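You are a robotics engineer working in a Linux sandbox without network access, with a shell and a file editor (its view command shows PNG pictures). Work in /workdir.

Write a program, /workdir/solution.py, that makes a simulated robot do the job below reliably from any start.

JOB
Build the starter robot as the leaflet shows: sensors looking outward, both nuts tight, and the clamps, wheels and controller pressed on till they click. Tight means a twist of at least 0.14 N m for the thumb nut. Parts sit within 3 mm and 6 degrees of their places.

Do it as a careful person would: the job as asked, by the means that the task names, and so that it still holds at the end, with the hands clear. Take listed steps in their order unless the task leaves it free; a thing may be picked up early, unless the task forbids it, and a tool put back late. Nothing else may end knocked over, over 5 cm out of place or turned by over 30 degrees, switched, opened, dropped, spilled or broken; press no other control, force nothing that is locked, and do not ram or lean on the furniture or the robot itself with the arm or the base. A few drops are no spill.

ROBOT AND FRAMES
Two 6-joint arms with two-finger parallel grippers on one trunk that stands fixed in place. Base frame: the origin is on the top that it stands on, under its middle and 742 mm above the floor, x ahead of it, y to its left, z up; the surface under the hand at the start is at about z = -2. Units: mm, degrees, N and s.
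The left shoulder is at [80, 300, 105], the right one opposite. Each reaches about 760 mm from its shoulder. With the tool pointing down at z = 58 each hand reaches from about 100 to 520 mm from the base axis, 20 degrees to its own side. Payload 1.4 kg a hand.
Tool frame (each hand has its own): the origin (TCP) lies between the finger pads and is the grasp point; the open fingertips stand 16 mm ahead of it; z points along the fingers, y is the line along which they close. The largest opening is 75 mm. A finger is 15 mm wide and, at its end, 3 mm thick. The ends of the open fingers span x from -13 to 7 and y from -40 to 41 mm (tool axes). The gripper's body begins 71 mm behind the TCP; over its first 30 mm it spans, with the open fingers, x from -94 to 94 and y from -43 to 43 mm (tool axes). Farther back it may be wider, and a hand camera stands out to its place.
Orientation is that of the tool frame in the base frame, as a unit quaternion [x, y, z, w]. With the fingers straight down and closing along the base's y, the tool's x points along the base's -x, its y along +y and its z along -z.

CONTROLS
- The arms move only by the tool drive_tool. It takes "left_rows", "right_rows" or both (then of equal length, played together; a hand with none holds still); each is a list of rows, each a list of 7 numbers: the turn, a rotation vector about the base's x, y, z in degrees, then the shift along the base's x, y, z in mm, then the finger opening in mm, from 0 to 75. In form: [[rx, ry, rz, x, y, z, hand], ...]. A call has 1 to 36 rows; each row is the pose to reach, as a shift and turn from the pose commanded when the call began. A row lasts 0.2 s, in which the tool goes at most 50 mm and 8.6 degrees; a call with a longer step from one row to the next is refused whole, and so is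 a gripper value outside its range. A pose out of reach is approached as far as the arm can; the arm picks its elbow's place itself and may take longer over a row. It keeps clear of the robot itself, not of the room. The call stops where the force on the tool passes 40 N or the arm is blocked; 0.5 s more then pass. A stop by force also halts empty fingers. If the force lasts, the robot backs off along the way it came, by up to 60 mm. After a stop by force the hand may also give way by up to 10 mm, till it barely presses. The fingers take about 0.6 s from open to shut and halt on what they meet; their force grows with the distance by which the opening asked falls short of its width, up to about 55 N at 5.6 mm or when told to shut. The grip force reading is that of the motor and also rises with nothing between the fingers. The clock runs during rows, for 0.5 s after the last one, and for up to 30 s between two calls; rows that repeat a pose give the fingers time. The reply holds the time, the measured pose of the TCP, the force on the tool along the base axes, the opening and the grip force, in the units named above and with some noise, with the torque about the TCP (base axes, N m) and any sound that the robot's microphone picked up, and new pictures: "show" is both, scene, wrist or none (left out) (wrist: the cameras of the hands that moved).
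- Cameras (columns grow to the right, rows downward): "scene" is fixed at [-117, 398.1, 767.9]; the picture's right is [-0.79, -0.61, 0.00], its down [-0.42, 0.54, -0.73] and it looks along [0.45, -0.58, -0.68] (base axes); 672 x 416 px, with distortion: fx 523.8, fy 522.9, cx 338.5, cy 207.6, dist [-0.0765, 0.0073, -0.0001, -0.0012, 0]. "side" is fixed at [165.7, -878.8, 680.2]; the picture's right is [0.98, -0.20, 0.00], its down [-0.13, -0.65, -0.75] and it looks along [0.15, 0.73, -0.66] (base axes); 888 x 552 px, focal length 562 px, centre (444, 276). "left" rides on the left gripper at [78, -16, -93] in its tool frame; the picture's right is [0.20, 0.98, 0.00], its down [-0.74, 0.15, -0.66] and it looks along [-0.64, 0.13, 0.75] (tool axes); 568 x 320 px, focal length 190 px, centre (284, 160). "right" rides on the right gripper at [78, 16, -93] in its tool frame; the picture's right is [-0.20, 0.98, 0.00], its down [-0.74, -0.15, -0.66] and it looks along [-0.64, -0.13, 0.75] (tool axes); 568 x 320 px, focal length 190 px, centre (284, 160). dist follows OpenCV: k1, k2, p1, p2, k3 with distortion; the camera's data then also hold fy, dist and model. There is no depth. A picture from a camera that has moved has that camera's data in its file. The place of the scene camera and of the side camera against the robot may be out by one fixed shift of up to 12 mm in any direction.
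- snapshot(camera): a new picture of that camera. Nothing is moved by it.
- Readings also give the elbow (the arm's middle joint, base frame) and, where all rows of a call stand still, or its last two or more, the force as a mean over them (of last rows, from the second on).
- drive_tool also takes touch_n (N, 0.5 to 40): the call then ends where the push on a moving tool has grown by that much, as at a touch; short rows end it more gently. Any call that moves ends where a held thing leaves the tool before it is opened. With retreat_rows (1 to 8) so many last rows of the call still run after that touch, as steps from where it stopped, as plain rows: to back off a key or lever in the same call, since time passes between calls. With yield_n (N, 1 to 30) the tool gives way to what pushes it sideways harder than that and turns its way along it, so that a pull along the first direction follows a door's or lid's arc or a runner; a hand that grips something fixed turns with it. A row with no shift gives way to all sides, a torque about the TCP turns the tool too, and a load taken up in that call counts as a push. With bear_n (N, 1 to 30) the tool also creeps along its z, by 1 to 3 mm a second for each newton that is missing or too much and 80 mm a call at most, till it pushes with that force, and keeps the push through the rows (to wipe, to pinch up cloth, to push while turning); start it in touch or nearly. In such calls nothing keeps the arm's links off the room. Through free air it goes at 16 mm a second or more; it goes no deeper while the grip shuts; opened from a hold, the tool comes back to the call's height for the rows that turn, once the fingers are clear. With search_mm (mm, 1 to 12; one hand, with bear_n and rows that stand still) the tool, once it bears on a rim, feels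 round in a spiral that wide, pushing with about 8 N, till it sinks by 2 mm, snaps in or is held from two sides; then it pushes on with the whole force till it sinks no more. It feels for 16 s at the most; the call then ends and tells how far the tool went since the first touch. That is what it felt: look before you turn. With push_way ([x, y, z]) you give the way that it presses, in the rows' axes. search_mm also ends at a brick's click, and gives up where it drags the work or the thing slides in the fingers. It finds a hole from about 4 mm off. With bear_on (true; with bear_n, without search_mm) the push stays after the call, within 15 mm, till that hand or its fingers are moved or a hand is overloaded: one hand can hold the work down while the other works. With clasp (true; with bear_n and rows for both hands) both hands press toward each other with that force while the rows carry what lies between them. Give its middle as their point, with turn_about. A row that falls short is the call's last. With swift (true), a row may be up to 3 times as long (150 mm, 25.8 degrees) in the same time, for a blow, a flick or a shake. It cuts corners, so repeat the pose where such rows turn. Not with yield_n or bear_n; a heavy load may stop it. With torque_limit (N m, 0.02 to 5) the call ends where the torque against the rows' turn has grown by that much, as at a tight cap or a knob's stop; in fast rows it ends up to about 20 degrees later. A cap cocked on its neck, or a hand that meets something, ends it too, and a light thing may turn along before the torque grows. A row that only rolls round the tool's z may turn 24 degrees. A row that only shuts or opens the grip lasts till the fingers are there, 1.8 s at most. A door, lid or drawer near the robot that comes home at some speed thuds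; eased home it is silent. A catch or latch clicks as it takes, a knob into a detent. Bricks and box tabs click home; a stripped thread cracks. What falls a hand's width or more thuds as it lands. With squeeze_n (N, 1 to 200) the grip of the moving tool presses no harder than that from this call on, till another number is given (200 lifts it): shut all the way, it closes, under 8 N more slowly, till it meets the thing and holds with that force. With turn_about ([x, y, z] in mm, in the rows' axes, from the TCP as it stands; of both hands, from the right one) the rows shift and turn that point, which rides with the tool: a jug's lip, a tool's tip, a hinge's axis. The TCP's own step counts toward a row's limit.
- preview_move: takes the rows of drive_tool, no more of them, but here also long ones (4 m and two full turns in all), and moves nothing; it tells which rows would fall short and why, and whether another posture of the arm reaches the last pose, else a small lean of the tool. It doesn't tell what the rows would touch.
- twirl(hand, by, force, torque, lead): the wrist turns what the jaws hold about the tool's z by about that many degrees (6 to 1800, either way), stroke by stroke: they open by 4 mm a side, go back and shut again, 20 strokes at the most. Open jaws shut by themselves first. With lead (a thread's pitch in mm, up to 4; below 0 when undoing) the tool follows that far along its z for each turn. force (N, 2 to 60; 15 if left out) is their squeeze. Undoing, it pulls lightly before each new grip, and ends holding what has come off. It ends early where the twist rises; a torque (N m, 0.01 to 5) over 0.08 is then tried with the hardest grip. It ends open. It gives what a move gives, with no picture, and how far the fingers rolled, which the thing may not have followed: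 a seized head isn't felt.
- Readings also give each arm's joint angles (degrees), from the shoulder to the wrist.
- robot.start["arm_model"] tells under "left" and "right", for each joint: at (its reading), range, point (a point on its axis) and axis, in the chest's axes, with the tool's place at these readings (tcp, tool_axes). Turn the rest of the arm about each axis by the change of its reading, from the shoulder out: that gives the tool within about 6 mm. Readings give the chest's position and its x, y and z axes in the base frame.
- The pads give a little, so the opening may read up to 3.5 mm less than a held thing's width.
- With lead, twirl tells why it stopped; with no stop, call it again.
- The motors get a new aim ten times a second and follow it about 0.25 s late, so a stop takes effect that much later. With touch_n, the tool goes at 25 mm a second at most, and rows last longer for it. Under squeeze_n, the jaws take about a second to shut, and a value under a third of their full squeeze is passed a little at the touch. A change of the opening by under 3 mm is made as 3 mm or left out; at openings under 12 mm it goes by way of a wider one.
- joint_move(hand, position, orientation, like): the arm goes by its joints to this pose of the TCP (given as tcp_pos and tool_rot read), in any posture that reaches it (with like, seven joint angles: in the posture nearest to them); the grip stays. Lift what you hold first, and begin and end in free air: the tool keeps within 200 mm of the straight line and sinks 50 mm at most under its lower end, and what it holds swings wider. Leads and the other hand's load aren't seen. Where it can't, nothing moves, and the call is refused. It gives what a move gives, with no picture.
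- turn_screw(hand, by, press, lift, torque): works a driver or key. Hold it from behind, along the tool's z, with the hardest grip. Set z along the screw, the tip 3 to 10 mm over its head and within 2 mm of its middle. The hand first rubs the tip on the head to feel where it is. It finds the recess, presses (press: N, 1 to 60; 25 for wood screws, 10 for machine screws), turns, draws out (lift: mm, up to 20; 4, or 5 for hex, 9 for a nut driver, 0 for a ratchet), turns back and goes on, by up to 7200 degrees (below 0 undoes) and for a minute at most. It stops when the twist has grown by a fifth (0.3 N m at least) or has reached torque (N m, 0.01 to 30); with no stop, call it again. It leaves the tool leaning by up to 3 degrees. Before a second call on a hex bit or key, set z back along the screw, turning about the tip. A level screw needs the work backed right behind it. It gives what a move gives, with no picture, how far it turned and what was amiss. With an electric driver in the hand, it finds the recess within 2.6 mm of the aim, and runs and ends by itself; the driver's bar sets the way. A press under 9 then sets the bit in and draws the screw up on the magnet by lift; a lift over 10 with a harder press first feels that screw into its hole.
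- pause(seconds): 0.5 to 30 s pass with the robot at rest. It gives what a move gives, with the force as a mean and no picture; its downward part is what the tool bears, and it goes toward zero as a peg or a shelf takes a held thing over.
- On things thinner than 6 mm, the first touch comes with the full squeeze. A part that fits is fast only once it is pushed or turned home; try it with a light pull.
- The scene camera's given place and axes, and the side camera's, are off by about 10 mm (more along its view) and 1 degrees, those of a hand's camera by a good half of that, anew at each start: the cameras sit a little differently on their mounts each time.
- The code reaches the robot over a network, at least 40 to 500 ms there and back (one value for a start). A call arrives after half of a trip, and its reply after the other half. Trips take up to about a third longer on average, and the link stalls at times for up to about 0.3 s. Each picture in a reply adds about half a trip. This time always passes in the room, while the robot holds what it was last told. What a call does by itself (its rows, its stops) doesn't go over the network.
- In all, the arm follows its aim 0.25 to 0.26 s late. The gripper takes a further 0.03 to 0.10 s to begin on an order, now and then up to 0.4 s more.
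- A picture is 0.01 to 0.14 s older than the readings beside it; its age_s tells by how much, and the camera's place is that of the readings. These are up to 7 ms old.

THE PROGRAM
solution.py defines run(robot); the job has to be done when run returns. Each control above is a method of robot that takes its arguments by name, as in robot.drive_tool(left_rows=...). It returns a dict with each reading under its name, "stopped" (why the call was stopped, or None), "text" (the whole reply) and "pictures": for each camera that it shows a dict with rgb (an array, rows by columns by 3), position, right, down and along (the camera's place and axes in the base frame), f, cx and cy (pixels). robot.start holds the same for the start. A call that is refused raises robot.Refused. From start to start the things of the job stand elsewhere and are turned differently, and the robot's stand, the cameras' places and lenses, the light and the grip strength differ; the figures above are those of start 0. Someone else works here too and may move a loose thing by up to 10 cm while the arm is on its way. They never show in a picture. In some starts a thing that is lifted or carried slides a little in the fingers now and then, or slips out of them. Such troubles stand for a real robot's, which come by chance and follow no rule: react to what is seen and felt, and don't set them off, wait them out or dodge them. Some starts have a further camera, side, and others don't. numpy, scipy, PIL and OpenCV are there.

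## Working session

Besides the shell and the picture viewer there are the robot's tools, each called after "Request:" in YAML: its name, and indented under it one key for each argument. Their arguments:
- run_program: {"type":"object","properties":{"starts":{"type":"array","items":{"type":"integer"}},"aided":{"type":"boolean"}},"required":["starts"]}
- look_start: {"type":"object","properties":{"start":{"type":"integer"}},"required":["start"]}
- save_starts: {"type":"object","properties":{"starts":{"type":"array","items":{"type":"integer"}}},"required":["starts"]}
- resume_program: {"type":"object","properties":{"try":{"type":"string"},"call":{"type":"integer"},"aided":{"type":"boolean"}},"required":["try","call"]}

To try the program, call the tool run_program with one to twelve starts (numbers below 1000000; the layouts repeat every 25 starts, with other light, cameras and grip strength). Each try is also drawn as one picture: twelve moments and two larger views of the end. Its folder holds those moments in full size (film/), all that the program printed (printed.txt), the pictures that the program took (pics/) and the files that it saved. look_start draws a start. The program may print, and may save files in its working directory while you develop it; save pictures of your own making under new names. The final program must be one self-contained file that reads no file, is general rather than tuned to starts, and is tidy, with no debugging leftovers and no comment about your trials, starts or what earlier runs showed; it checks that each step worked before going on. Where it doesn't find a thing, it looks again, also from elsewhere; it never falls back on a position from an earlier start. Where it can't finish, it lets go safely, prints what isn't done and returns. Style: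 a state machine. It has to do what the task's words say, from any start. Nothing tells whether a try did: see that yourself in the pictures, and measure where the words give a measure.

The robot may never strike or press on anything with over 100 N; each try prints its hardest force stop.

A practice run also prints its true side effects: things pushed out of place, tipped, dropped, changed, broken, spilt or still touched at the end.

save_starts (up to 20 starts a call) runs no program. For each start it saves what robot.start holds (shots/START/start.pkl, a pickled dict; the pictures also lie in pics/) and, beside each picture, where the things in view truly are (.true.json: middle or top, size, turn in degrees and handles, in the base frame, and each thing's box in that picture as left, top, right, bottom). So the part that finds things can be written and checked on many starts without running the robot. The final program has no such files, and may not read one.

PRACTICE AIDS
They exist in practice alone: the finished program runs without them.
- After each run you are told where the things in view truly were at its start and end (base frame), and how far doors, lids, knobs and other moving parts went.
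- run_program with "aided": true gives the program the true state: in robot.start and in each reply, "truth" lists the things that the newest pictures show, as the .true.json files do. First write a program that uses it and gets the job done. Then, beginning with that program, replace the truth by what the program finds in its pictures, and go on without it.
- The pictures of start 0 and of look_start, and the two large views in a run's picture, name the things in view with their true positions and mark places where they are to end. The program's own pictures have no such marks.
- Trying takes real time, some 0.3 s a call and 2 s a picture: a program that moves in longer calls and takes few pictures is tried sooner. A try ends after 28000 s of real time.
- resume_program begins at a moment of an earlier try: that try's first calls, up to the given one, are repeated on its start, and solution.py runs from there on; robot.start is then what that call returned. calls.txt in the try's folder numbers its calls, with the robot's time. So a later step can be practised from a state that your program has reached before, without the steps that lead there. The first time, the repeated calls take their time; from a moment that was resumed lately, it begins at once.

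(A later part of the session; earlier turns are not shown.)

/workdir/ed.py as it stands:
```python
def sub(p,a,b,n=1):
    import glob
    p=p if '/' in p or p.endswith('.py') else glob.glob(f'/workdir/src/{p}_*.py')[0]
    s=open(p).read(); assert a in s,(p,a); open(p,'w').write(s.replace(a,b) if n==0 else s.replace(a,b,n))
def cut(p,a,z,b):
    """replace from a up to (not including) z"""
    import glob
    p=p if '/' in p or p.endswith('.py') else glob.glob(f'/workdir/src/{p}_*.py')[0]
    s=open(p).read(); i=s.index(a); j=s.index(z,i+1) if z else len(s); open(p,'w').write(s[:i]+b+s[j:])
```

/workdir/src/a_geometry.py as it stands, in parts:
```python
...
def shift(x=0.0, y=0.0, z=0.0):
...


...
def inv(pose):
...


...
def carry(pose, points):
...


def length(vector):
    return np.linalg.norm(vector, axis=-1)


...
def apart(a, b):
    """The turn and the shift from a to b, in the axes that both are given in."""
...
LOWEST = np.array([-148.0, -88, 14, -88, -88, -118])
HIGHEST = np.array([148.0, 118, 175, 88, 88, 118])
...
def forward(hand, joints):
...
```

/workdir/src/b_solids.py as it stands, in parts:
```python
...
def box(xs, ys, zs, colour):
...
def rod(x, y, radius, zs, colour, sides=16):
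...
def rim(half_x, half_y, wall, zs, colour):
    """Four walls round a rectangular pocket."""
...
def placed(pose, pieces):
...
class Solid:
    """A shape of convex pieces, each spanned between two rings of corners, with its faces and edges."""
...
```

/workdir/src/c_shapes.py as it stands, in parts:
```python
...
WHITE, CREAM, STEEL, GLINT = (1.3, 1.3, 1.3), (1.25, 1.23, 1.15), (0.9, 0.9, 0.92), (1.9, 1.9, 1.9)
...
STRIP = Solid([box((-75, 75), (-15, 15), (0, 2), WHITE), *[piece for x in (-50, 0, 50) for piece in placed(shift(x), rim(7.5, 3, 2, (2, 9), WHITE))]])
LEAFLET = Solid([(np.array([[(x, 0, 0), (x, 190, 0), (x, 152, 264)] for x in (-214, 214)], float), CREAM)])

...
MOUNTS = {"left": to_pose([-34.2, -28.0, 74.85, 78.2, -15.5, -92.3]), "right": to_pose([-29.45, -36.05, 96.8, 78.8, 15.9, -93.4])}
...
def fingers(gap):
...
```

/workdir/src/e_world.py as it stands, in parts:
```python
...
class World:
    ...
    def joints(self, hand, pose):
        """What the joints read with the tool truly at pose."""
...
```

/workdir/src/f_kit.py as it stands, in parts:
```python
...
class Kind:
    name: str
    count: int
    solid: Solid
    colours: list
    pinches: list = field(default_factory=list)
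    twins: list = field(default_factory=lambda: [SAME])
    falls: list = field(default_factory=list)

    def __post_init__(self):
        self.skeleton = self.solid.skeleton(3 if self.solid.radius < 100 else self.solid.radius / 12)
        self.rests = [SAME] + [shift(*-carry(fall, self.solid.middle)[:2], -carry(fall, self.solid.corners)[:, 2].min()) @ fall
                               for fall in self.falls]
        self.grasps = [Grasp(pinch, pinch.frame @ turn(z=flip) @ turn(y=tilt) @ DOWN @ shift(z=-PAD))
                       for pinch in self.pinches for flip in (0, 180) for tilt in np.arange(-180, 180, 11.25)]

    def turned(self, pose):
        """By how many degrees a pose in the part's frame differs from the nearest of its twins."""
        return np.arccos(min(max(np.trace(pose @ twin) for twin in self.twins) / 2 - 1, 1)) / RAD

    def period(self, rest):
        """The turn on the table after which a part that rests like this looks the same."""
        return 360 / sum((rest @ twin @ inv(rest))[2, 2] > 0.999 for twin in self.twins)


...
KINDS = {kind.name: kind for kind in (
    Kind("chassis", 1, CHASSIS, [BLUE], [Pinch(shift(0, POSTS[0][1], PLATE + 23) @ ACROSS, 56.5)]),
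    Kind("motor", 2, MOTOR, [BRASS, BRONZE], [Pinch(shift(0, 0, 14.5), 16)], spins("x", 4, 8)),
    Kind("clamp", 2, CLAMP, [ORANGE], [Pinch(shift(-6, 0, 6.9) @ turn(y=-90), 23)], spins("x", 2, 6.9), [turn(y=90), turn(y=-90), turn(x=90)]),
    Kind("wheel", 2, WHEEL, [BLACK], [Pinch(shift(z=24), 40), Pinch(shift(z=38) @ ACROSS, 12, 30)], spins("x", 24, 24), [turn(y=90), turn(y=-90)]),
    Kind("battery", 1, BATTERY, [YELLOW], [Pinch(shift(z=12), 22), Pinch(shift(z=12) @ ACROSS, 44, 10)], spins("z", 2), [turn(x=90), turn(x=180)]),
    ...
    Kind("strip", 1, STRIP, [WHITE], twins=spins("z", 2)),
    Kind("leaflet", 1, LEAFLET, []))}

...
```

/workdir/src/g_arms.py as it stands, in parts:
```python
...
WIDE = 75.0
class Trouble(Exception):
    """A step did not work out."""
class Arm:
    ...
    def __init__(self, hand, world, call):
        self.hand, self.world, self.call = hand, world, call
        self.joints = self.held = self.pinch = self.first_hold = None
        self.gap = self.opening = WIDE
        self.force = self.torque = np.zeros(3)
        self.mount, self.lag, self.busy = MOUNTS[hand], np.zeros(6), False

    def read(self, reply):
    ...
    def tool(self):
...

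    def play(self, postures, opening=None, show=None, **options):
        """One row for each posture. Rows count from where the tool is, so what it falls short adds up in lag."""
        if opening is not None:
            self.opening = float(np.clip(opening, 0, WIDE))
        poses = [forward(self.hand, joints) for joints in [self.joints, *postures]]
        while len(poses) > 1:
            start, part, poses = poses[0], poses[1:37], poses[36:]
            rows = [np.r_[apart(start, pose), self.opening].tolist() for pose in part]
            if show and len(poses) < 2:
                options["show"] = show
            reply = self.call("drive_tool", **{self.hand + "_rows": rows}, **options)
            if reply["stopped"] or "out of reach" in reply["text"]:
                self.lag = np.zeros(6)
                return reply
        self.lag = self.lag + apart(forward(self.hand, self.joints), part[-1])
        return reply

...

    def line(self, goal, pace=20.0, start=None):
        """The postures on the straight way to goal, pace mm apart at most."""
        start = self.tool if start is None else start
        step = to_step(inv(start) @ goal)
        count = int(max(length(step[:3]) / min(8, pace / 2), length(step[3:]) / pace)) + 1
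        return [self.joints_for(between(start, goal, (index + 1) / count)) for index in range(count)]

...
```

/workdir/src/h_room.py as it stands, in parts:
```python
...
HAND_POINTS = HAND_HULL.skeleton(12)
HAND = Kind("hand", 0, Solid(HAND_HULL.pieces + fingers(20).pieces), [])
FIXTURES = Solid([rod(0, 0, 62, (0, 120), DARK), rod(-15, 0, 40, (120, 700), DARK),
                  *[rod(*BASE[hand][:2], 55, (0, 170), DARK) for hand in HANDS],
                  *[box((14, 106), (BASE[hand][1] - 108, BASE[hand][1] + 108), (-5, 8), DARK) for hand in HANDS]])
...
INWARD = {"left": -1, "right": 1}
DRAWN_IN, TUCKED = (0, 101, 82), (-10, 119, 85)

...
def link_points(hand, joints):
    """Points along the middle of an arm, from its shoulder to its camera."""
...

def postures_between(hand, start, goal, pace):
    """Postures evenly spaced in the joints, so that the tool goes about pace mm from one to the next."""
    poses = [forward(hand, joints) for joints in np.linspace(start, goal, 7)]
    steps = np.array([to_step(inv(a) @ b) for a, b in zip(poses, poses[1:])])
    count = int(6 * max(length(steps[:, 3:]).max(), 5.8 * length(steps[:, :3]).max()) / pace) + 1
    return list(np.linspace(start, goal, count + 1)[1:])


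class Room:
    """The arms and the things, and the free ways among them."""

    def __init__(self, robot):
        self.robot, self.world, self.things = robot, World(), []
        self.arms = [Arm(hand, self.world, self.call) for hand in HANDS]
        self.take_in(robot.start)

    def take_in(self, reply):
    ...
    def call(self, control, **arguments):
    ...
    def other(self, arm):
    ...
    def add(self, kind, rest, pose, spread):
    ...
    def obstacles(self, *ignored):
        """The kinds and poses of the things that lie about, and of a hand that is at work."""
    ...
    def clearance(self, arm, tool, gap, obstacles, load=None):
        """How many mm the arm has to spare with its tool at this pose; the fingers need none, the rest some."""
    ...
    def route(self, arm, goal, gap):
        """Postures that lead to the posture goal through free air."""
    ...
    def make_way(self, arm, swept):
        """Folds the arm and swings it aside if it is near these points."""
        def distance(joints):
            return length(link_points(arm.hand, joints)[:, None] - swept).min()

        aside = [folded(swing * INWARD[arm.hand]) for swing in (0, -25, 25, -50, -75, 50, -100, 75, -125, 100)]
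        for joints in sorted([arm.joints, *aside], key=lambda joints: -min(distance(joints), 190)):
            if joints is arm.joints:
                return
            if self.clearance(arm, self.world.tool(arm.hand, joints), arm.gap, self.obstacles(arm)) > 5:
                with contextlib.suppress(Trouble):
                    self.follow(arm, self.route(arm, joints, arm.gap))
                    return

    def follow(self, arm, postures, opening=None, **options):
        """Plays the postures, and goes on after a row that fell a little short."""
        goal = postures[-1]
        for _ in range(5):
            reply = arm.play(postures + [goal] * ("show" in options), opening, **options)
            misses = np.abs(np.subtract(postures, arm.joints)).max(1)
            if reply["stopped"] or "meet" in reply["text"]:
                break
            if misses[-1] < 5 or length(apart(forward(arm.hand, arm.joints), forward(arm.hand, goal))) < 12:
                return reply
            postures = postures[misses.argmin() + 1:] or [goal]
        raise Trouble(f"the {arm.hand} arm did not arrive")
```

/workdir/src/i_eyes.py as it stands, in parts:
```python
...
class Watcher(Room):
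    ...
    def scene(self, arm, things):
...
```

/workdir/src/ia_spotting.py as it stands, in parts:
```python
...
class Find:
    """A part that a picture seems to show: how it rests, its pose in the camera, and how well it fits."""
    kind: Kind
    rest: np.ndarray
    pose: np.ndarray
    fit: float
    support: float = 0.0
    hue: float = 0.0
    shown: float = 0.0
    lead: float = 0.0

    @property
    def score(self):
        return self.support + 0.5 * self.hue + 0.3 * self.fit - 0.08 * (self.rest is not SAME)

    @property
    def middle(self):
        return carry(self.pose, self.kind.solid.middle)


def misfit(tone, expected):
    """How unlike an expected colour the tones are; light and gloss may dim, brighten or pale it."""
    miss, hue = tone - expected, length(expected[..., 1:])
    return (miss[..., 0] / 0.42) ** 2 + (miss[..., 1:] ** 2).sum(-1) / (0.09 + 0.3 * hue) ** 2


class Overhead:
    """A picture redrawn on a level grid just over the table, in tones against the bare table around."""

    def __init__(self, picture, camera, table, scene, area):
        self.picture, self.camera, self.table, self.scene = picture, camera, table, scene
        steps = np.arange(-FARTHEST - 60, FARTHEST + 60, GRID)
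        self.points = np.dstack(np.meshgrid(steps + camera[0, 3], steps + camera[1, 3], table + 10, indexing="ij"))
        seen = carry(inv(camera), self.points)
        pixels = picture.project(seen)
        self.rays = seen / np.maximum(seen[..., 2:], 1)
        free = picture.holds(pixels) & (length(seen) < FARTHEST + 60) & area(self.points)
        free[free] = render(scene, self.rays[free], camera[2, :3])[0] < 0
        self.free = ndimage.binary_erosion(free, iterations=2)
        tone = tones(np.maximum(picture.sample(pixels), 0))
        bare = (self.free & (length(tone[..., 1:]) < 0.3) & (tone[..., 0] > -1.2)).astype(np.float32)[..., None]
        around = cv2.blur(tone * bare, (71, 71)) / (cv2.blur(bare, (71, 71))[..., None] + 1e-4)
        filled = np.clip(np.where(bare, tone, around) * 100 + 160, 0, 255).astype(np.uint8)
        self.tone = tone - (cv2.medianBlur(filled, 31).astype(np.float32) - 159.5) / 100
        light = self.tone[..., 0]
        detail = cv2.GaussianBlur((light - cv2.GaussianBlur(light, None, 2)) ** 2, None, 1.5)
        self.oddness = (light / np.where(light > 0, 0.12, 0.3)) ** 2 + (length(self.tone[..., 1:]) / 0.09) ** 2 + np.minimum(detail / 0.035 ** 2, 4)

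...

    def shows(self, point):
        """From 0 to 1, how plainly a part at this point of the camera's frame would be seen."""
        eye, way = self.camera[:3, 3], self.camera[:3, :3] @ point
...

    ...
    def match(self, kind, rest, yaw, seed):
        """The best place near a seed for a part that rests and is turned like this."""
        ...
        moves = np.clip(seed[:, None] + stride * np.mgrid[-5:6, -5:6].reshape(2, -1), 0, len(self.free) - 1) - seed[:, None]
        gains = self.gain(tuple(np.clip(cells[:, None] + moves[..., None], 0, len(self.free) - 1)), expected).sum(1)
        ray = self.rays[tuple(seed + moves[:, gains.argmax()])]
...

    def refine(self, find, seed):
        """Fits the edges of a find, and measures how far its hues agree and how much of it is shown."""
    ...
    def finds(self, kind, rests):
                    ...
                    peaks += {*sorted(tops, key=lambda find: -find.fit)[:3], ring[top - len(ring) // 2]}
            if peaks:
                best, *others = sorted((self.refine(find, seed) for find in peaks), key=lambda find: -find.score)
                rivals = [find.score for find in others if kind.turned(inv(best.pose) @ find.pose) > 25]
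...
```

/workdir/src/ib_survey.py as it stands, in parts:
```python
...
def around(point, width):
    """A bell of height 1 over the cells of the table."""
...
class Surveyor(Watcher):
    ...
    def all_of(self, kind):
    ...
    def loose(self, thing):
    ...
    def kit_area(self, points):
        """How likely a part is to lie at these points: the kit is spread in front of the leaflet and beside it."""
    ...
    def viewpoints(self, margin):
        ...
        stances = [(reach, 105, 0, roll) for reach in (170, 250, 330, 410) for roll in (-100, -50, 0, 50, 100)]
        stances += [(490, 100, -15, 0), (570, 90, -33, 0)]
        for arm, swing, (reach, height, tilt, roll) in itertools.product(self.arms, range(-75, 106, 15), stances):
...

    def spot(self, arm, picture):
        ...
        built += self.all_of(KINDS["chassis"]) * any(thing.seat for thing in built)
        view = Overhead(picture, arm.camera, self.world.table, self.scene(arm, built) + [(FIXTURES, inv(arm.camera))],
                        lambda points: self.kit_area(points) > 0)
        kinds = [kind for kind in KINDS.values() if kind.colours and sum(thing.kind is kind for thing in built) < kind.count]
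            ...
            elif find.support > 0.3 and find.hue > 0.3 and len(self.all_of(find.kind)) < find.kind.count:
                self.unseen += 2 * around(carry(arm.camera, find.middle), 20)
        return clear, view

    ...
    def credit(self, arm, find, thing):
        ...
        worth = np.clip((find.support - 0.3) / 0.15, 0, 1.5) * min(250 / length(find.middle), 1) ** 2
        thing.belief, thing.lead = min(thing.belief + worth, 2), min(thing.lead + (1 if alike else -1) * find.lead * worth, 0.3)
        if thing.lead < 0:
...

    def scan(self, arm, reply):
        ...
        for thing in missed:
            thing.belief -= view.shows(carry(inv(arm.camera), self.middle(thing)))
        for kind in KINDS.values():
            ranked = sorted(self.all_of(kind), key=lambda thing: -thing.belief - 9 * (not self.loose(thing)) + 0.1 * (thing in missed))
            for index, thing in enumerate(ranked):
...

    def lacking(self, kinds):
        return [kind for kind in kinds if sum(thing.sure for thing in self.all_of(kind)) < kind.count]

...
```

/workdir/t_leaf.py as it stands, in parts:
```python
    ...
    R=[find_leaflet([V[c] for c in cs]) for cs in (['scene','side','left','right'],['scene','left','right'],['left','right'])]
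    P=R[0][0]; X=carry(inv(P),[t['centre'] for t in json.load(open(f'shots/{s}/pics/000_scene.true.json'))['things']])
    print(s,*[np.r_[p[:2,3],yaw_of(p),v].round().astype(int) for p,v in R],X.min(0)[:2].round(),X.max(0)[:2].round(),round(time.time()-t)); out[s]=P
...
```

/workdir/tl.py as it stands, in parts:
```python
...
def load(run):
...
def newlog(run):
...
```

View /tmp/m.png

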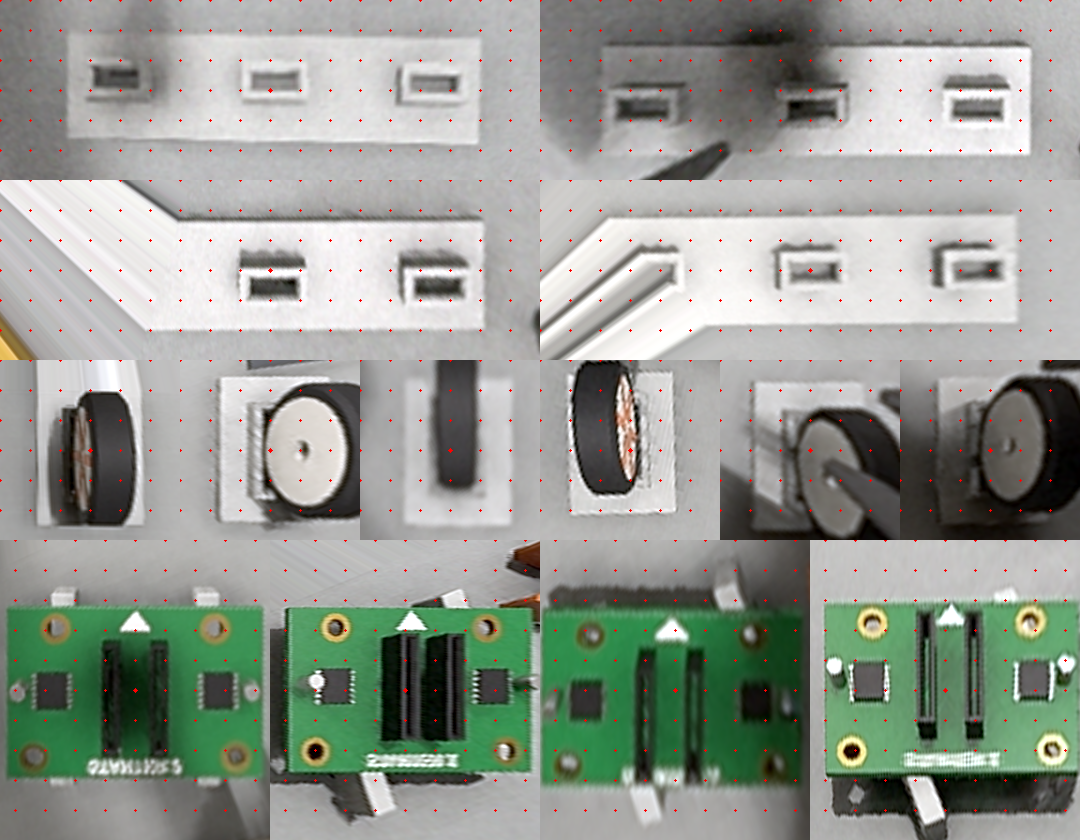

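```bash
cd /workdir && python3 - <<'E'
from ed import *
S='src/ia_spotting.py'; V='src/ib_survey.py'
cut('c','STRIP = ','LEAFLET = ','''STRIP = Solid([box((-70, 70), (-18, 18), (0, 2), WHITE),
               *[piece for x in (-52, 0, 52) for piece in placed(shift(x), rim(7.8, 3, 2.6, (2, 8), WHITE))]])
WHEEL_STAND = Solid([box((-18, 18), (-24, 24), (0, 3), WHITE), box((-9, 9), (-16, 16), (3, 12), WHITE)])
DECK_STAND = Solid([rod(0, 0, 42, (0, 12), WHITE)])
''')
sub('a','return np.linalg.norm(vector, axis=-1)','return np.sqrt(np.einsum("...i,...i", vector, vector))')
cut(S,'def misfit','class Overhead','')
cut(S,'        self.oddness = ','    def shows','''        hue = length(self.tone[..., 1:])
        self.oddness = (light / np.where(light > 0, 0.12, 0.3)) ** 2 + (hue / 0.09) ** 2 + np.minimum(detail / 0.035 ** 2, 4)
        self.layers = np.dstack([self.tone, np.minimum(self.oddness, 8), self.free]).reshape(-1, 5).T.astype(np.float32, order="C")

    def gain(self, cells, expected):
        """Up to 1, how much better than the bare table an expected tone explains these cells; light and gloss may alter it."""
        light, red, yellow, oddness, free = self.layers.take(cells[0] * len(self.free) + cells[1], axis=1, mode="clip")
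        misfit = (((light - expected[..., 0]) / 0.42) ** 2 +
                  ((red - expected[..., 1]) ** 2 + (yellow - expected[..., 2]) ** 2) / (0.09 + 0.3 * length(expected[..., 1:])) ** 2)
        return np.clip((oddness - 2 - misfit) / 4, -0.5, 1) * free

''')
sub(S,'self.gain(tuple(np.clip(cells[:, None] + moves[..., None], 0, len(self.free) - 1)), expected)','self.gain(cells[:, None] + moves[..., None], expected)')
sub(S,'''            if peaks:
                best, *others = sorted((self.refine(find, seed) for find in peaks), key=lambda find: -find.score)''','''            peaks.sort(key=lambda find: -find.fit)
            if max((self.refine(find, seed).support for find in peaks[:2 * len(rests)]), default=0) > 0.15:
                peaks = peaks[:2 * len(rests)] + [self.refine(find, seed) for find in peaks[2 * len(rests):]]
                best, *others = sorted(peaks, key=lambda find: -find.score)''')
# survey
sub(V,'self.unseen += 2 * around(carry(arm.camera, find.middle), 20)','self.unseen *= 1 + 3 * around(carry(arm.camera, find.middle), 20)')
sub(V,'''        stances += [(490, 100, -15, 0), (570, 90, -33, 0)]''','''        stances += [(reach, height, tilt, roll) for reach, height, tilt in ((490, 105, -15), (580, 105, -35)) for roll in (-80, -35, 0, 35, 80)]''')
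sub(V,"thing.belief -= view.shows(","thing.belief -= 0.7 * view.shows(")
sub(V,"min(thing.belief + worth, 2)","min(thing.belief + worth, 2.3)")
sub(V,'''        view = Overhead(picture, arm.camera, self.world.table, self.scene(arm, built) + [(FIXTURES, inv(arm.camera))],
                        lambda points: self.kit_area(points) > 0)''','''        robot = [(FIXTURES, inv(arm.camera)), (HAND.solid, inv(arm.camera) @ self.other(arm).tool)]
        view = Overhead(picture, arm.camera, self.world.table, self.scene(arm, built) + robot, lambda points: self.kit_area(points) > 0)''')
cut(V,'        for kind in KINDS.values():\n            ranked','    def lacking','''        self.weed(missed)

    def weed(self, missed):
        """Forgets things that are disbelieved, one too many of their kind, or a piece of a larger one."""
        for kind in KINDS.values():
            ranked = sorted(self.all_of(kind), key=lambda thing: -thing.belief - 9 * (not self.loose(thing)) + 0.1 * (thing in missed))
            larger = [other for other in self.things if other.kind.solid.radius > kind.solid.radius + 5 and other.belief > 1]
            for index, thing in enumerate(ranked):
                within = any(other.kind.solid.distance(carry(inv(self.pose(other)), [self.middle(thing)]), 9) < 3 and
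                             (other not in missed or thing in missed) for other in larger)
                if self.loose(thing) and (thing.belief < 0 or within or (index >= kind.count and ranked[kind.count - 1].sure)):
                    self.things.remove(thing)

''')
sub('f','Kind("leaflet", 1, LEAFLET, []))}','Kind("wheel stand", 2, WHEEL_STAND), Kind("deck stand", 1, DECK_STAND), Kind("leaflet", 1, LEAFLET))}')
sub('f','    colours: list\n','    colours: list = field(default_factory=list)\n')
sub('h','fingers(20).pieces), [])','fingers(20).pieces))')
sub('h','(0, 101, 82), (-10, 119, 85)','(0, 102, 80), (-10, 121, 81)')
cut('g','    def play(','    def line(','''    @property
    def lag(self):
        """By how much the soft joints trail their command."""
        return np.zeros(6) if self.command is None else self.command - self.joints

    def send(self, commands, opening=None, show=None, **options):
        """One row for each commanded posture. An unknown command is first set to where the arm is."""
        if opening is not None:
            self.opening = float(np.clip(opening, 0, WIDE))
        if self.command is None:
            self.command = np.clip(self.joints, LOWEST + 1, HIGHEST - 1)
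            pose = forward(self.hand, self.command)
            self.call("joint_move", hand=self.hand, position=pose[:3, 3].tolist(),
                      orientation=Rotation.from_matrix(pose[:3, :3]).as_quat().tolist())
        commands = np.clip(commands, LOWEST + 0.3, HIGHEST - 0.3)
        for first in range(0, len(commands), 36):
            start, part = forward(self.hand, self.command), commands[first:first + 36]
            rows = [np.r_[apart(start, forward(self.hand, joints)), self.opening].tolist() for joints in part]
            if show and first + 36 >= len(commands):
                options["show"] = show
            reply = self.call("drive_tool", **{self.hand + "_rows": rows}, **options)
            if reply["stopped"] or "out of reach" in reply["text"]:
                self.command = self.joints if "now the measured one" in reply["text"] else None
                break
            self.command = part[-1]
        return reply

    def play(self, postures, opening=None, **options):
        """Goes through the postures, leading the joints by as much as they trail now."""
        return self.send(np.add(postures, self.lag), opening, **options)

    def ease(self, lag, **options):
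        """Takes back the push that has built up since the joints trailed by lag."""
        return self.send(postures_between(self.hand, self.joints + self.lag, self.joints + lag, 8), **options)

''')
sub('g','self.mount, self.lag, self.busy = MOUNTS[hand], np.zeros(6), False','self.mount, self.busy = MOUNTS[hand], False')
sub('g','self.joints = self.held','self.joints = self.command = self.held')
s=open('src/h_room.py').read(); i=s.index('def postures_between'); j=s.index('class Room'); blk=s[i:j]; open('src/h_room.py','w').write(s[:i]+s[j:])
open('src/a_geometry.py','a').write(blk)
cut('h','        for joints in sorted([arm.joints, *aside]','    def follow','''        for joints in sorted([arm.joints, *aside], key=lambda joints: -min(distance(joints), 200)):
            if distance(joints) > 140 and joints is arm.joints:
                return
            if distance(joints) > 140 and self.clearance(arm, self.world.tool(arm.hand, joints), arm.gap, self.obstacles(arm)) > 5:
                with contextlib.suppress(Trouble):
                    self.follow(arm, self.route(arm, joints, arm.gap))
                    return
        raise Trouble(f"the {arm.hand} arm cannot get out of the way")

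''')
E
cat > t_a.py <<'E'
from tl import *
class Fake:
    def __init__(s,r): s.start=r
for run,ns in (('021_start9',[23]),('021_start17',[16,17]),('020_start2',[20]),('020_start14',[15,21]),('020_start17',[15,22]),('020_start21',[15])):
    d,L=newlog(run)
    for n in ns:
        w=Room(Fake(L[n][2])); a,b=w.arms; A,B=link_points('left',a.joints),link_points('right',b.joints); D=length(A[:,None]-B)
        print(run,n,a.joints.round(),b.joints.round(),D.min().round(),np.unravel_index(D.argmin(),D.shape),D.shape,HAND.solid.distance(carry(inv(a.tool)@b.tool,HAND.skeleton),200))
E
python3 t_a.py; time python3 t_sv.py 020_start17
```

```text
021_start9 23 [-70.  47.  47.  56.   2.   0.] [ 75. -10. 120.  85.  -0.  -0.] 81.0 (np.int64(15), np.int64(17)) (33, 33) -3.1504232543093877
021_start17 16 [-71.   0. 100.  83.  -0.   0.] [ 75. -24. 127.  73.   1.  84.] 179.0 (np.int64(25), np.int64(24)) (33, 33) 41.31179304295136
021_start17 17 [-71.   0. 100.  83.  -0.   0.] [ 75. -24. 127.  73.   1.  84.] 179.0 (np.int64(25), np.int64(24)) (33, 33) 41.51022910570384
020_start2 20 [  1. -32. 112.  85.  -1.  -0.] [74. 52. 29. 82.  0. -4.] 111.0 (np.int64(28), np.int64(25)) (33, 33) 12.854919359349779
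020_start14 15 [ -0. -32. 113.  85.  -0.   1.] [71. 55. 24. 86.  0. -3.] 124.0 (np.int64(27), np.int64(25)) (33, 33) 18.480472046303575
020_start14 21 [  1. -32. 112.  85.   0.   1.] [67. 59. 22. 79. -0.  0.] 136.0 (np.int64(27), np.int64(24)) (33, 33) 15.623163522289701
020_start17 15 [-69.  53.  29.  84.  -0.   5.] [  1. -32. 112.  85.   0.   0.] 134.0 (np.int64(25), np.int64(27)) (33, 33) 23.714113642199365
020_start17 22 [-67.  58.  25.  77.  -0.  -0.] [ -0. -31. 112.  85.  -0.  -1.] 136.0 (np.int64(24), np.int64(27)) (33, 33) 14.08612471641689
020_start21 15 [-71.  53.  27.  85.  -0.   3.] [  1. -32. 111.  85.   1.   1.] 124.0 (np.int64(25), np.int64(28)) (33, 33) 16.692801607686874
err 10 9 9 11 11 10 11 2 9 10 sensor[5.0, -182.0]:14 12 10 4 9 10 | lack ['wheel', 'sensor', 'spacer'] unsure [('wheel', [118.0, 68.0]), ('spacer', [263.0, 276.0]), ('spacer', [377.0, 238.0]), ('sensor', [100.0, -29.0]), ('sensor', [-7.0, -176.0])] table -6.5
[  0.    0.   -2.  -43.6  -8.5  -6.5] 0.5596082210540771 352 2.9023122787475586
real	0m30.234s
user	0m34.201s
sys	0m0.326s
```

```bash
cd /workdir && python3 - <<'E'
from ed import *
sub('h','distance(joints) > 140','distance(joints) > 180',0); sub('h','-min(distance(joints), 200)','-min(distance(joints), 215)')
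import json,numpy as np,glob
B=np.array([[60,300],[60,-300]])
for s in range(50):
    T=json.load(open(f'shots/{s}/pics/000_scene.true.json'))['things']
    for c in ('side','left','right'):
        try: T+=[t for t in json.load(open(f'shots/{s}/pics/000_{c}.true.json'))['things'] if t['centre'] not in [u['centre'] for u in T]]
        except Exception: pass
    r=lambda t:np.linalg.norm(B-t['centre'][:2],axis=1).round().astype(int)
    c=[t for t in T if 'chassis' in t['name']][0]
    print(s,*r(c),'|',*[f"{t['name'].split()[-1][:3]}{r(t).min()}" for t in T if r(t).min()>575 or r(t).min()<150],end=' ;  ' if s%2==0 else '\n')
E
```

```text
0 577 238 | ;  1 582 319 |
2 481 367 | ;  3 213 539 |
4 352 582 | spa681 ;  5 551 324 | mot99
6 482 368 | whe118 ;  7 503 516 | spa676 spa650 sen754 sen880 sen883 cla596 nut832 cla803
8 286 495 | ;  9 601 550 | mot663 spa751 spa137 boa649 whe715 cla692
10 478 445 | spa576 ;  11 320 436 | spa127
12 328 474 | mot123 ;  13 253 728 | boa578
14 548 425 | spa637 sen703 ;  15 386 433 | sen588
16 347 478 | ;  17 278 456 | sen130
18 443 176 | ;  19 370 410 |
20 360 522 | ;  21 335 471 |
22 197 603 | ;  23 372 529 | spa148 spa147 bat117 nut118
24 607 378 | boa610 bat706 cla692 whe656 ;  25 577 238 |
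26 582 319 | ;  27 481 367 |
28 213 539 | ;  29 352 582 | spa681
30 551 324 | mot99 ;  31 482 368 | whe118
32 426 490 | ;  33 286 495 |
34 289 521 | whe109 ;  35 478 445 | spa576
36 251 520 | cla127 ;  37 538 407 | sen590 nut700
38 253 728 | boa578 ;  39 383 393 | mot137 cla141
40 386 433 | sen588 ;  41 347 407 | whe137
42 278 456 | sen130 ;  43 443 176 |
44 370 410 | ;  45 360 522 |
46 335 471 | ;  47 197 603 |
48 411 600 | ;  49 607 378 | boa610 bat706 cla692 whe656
```

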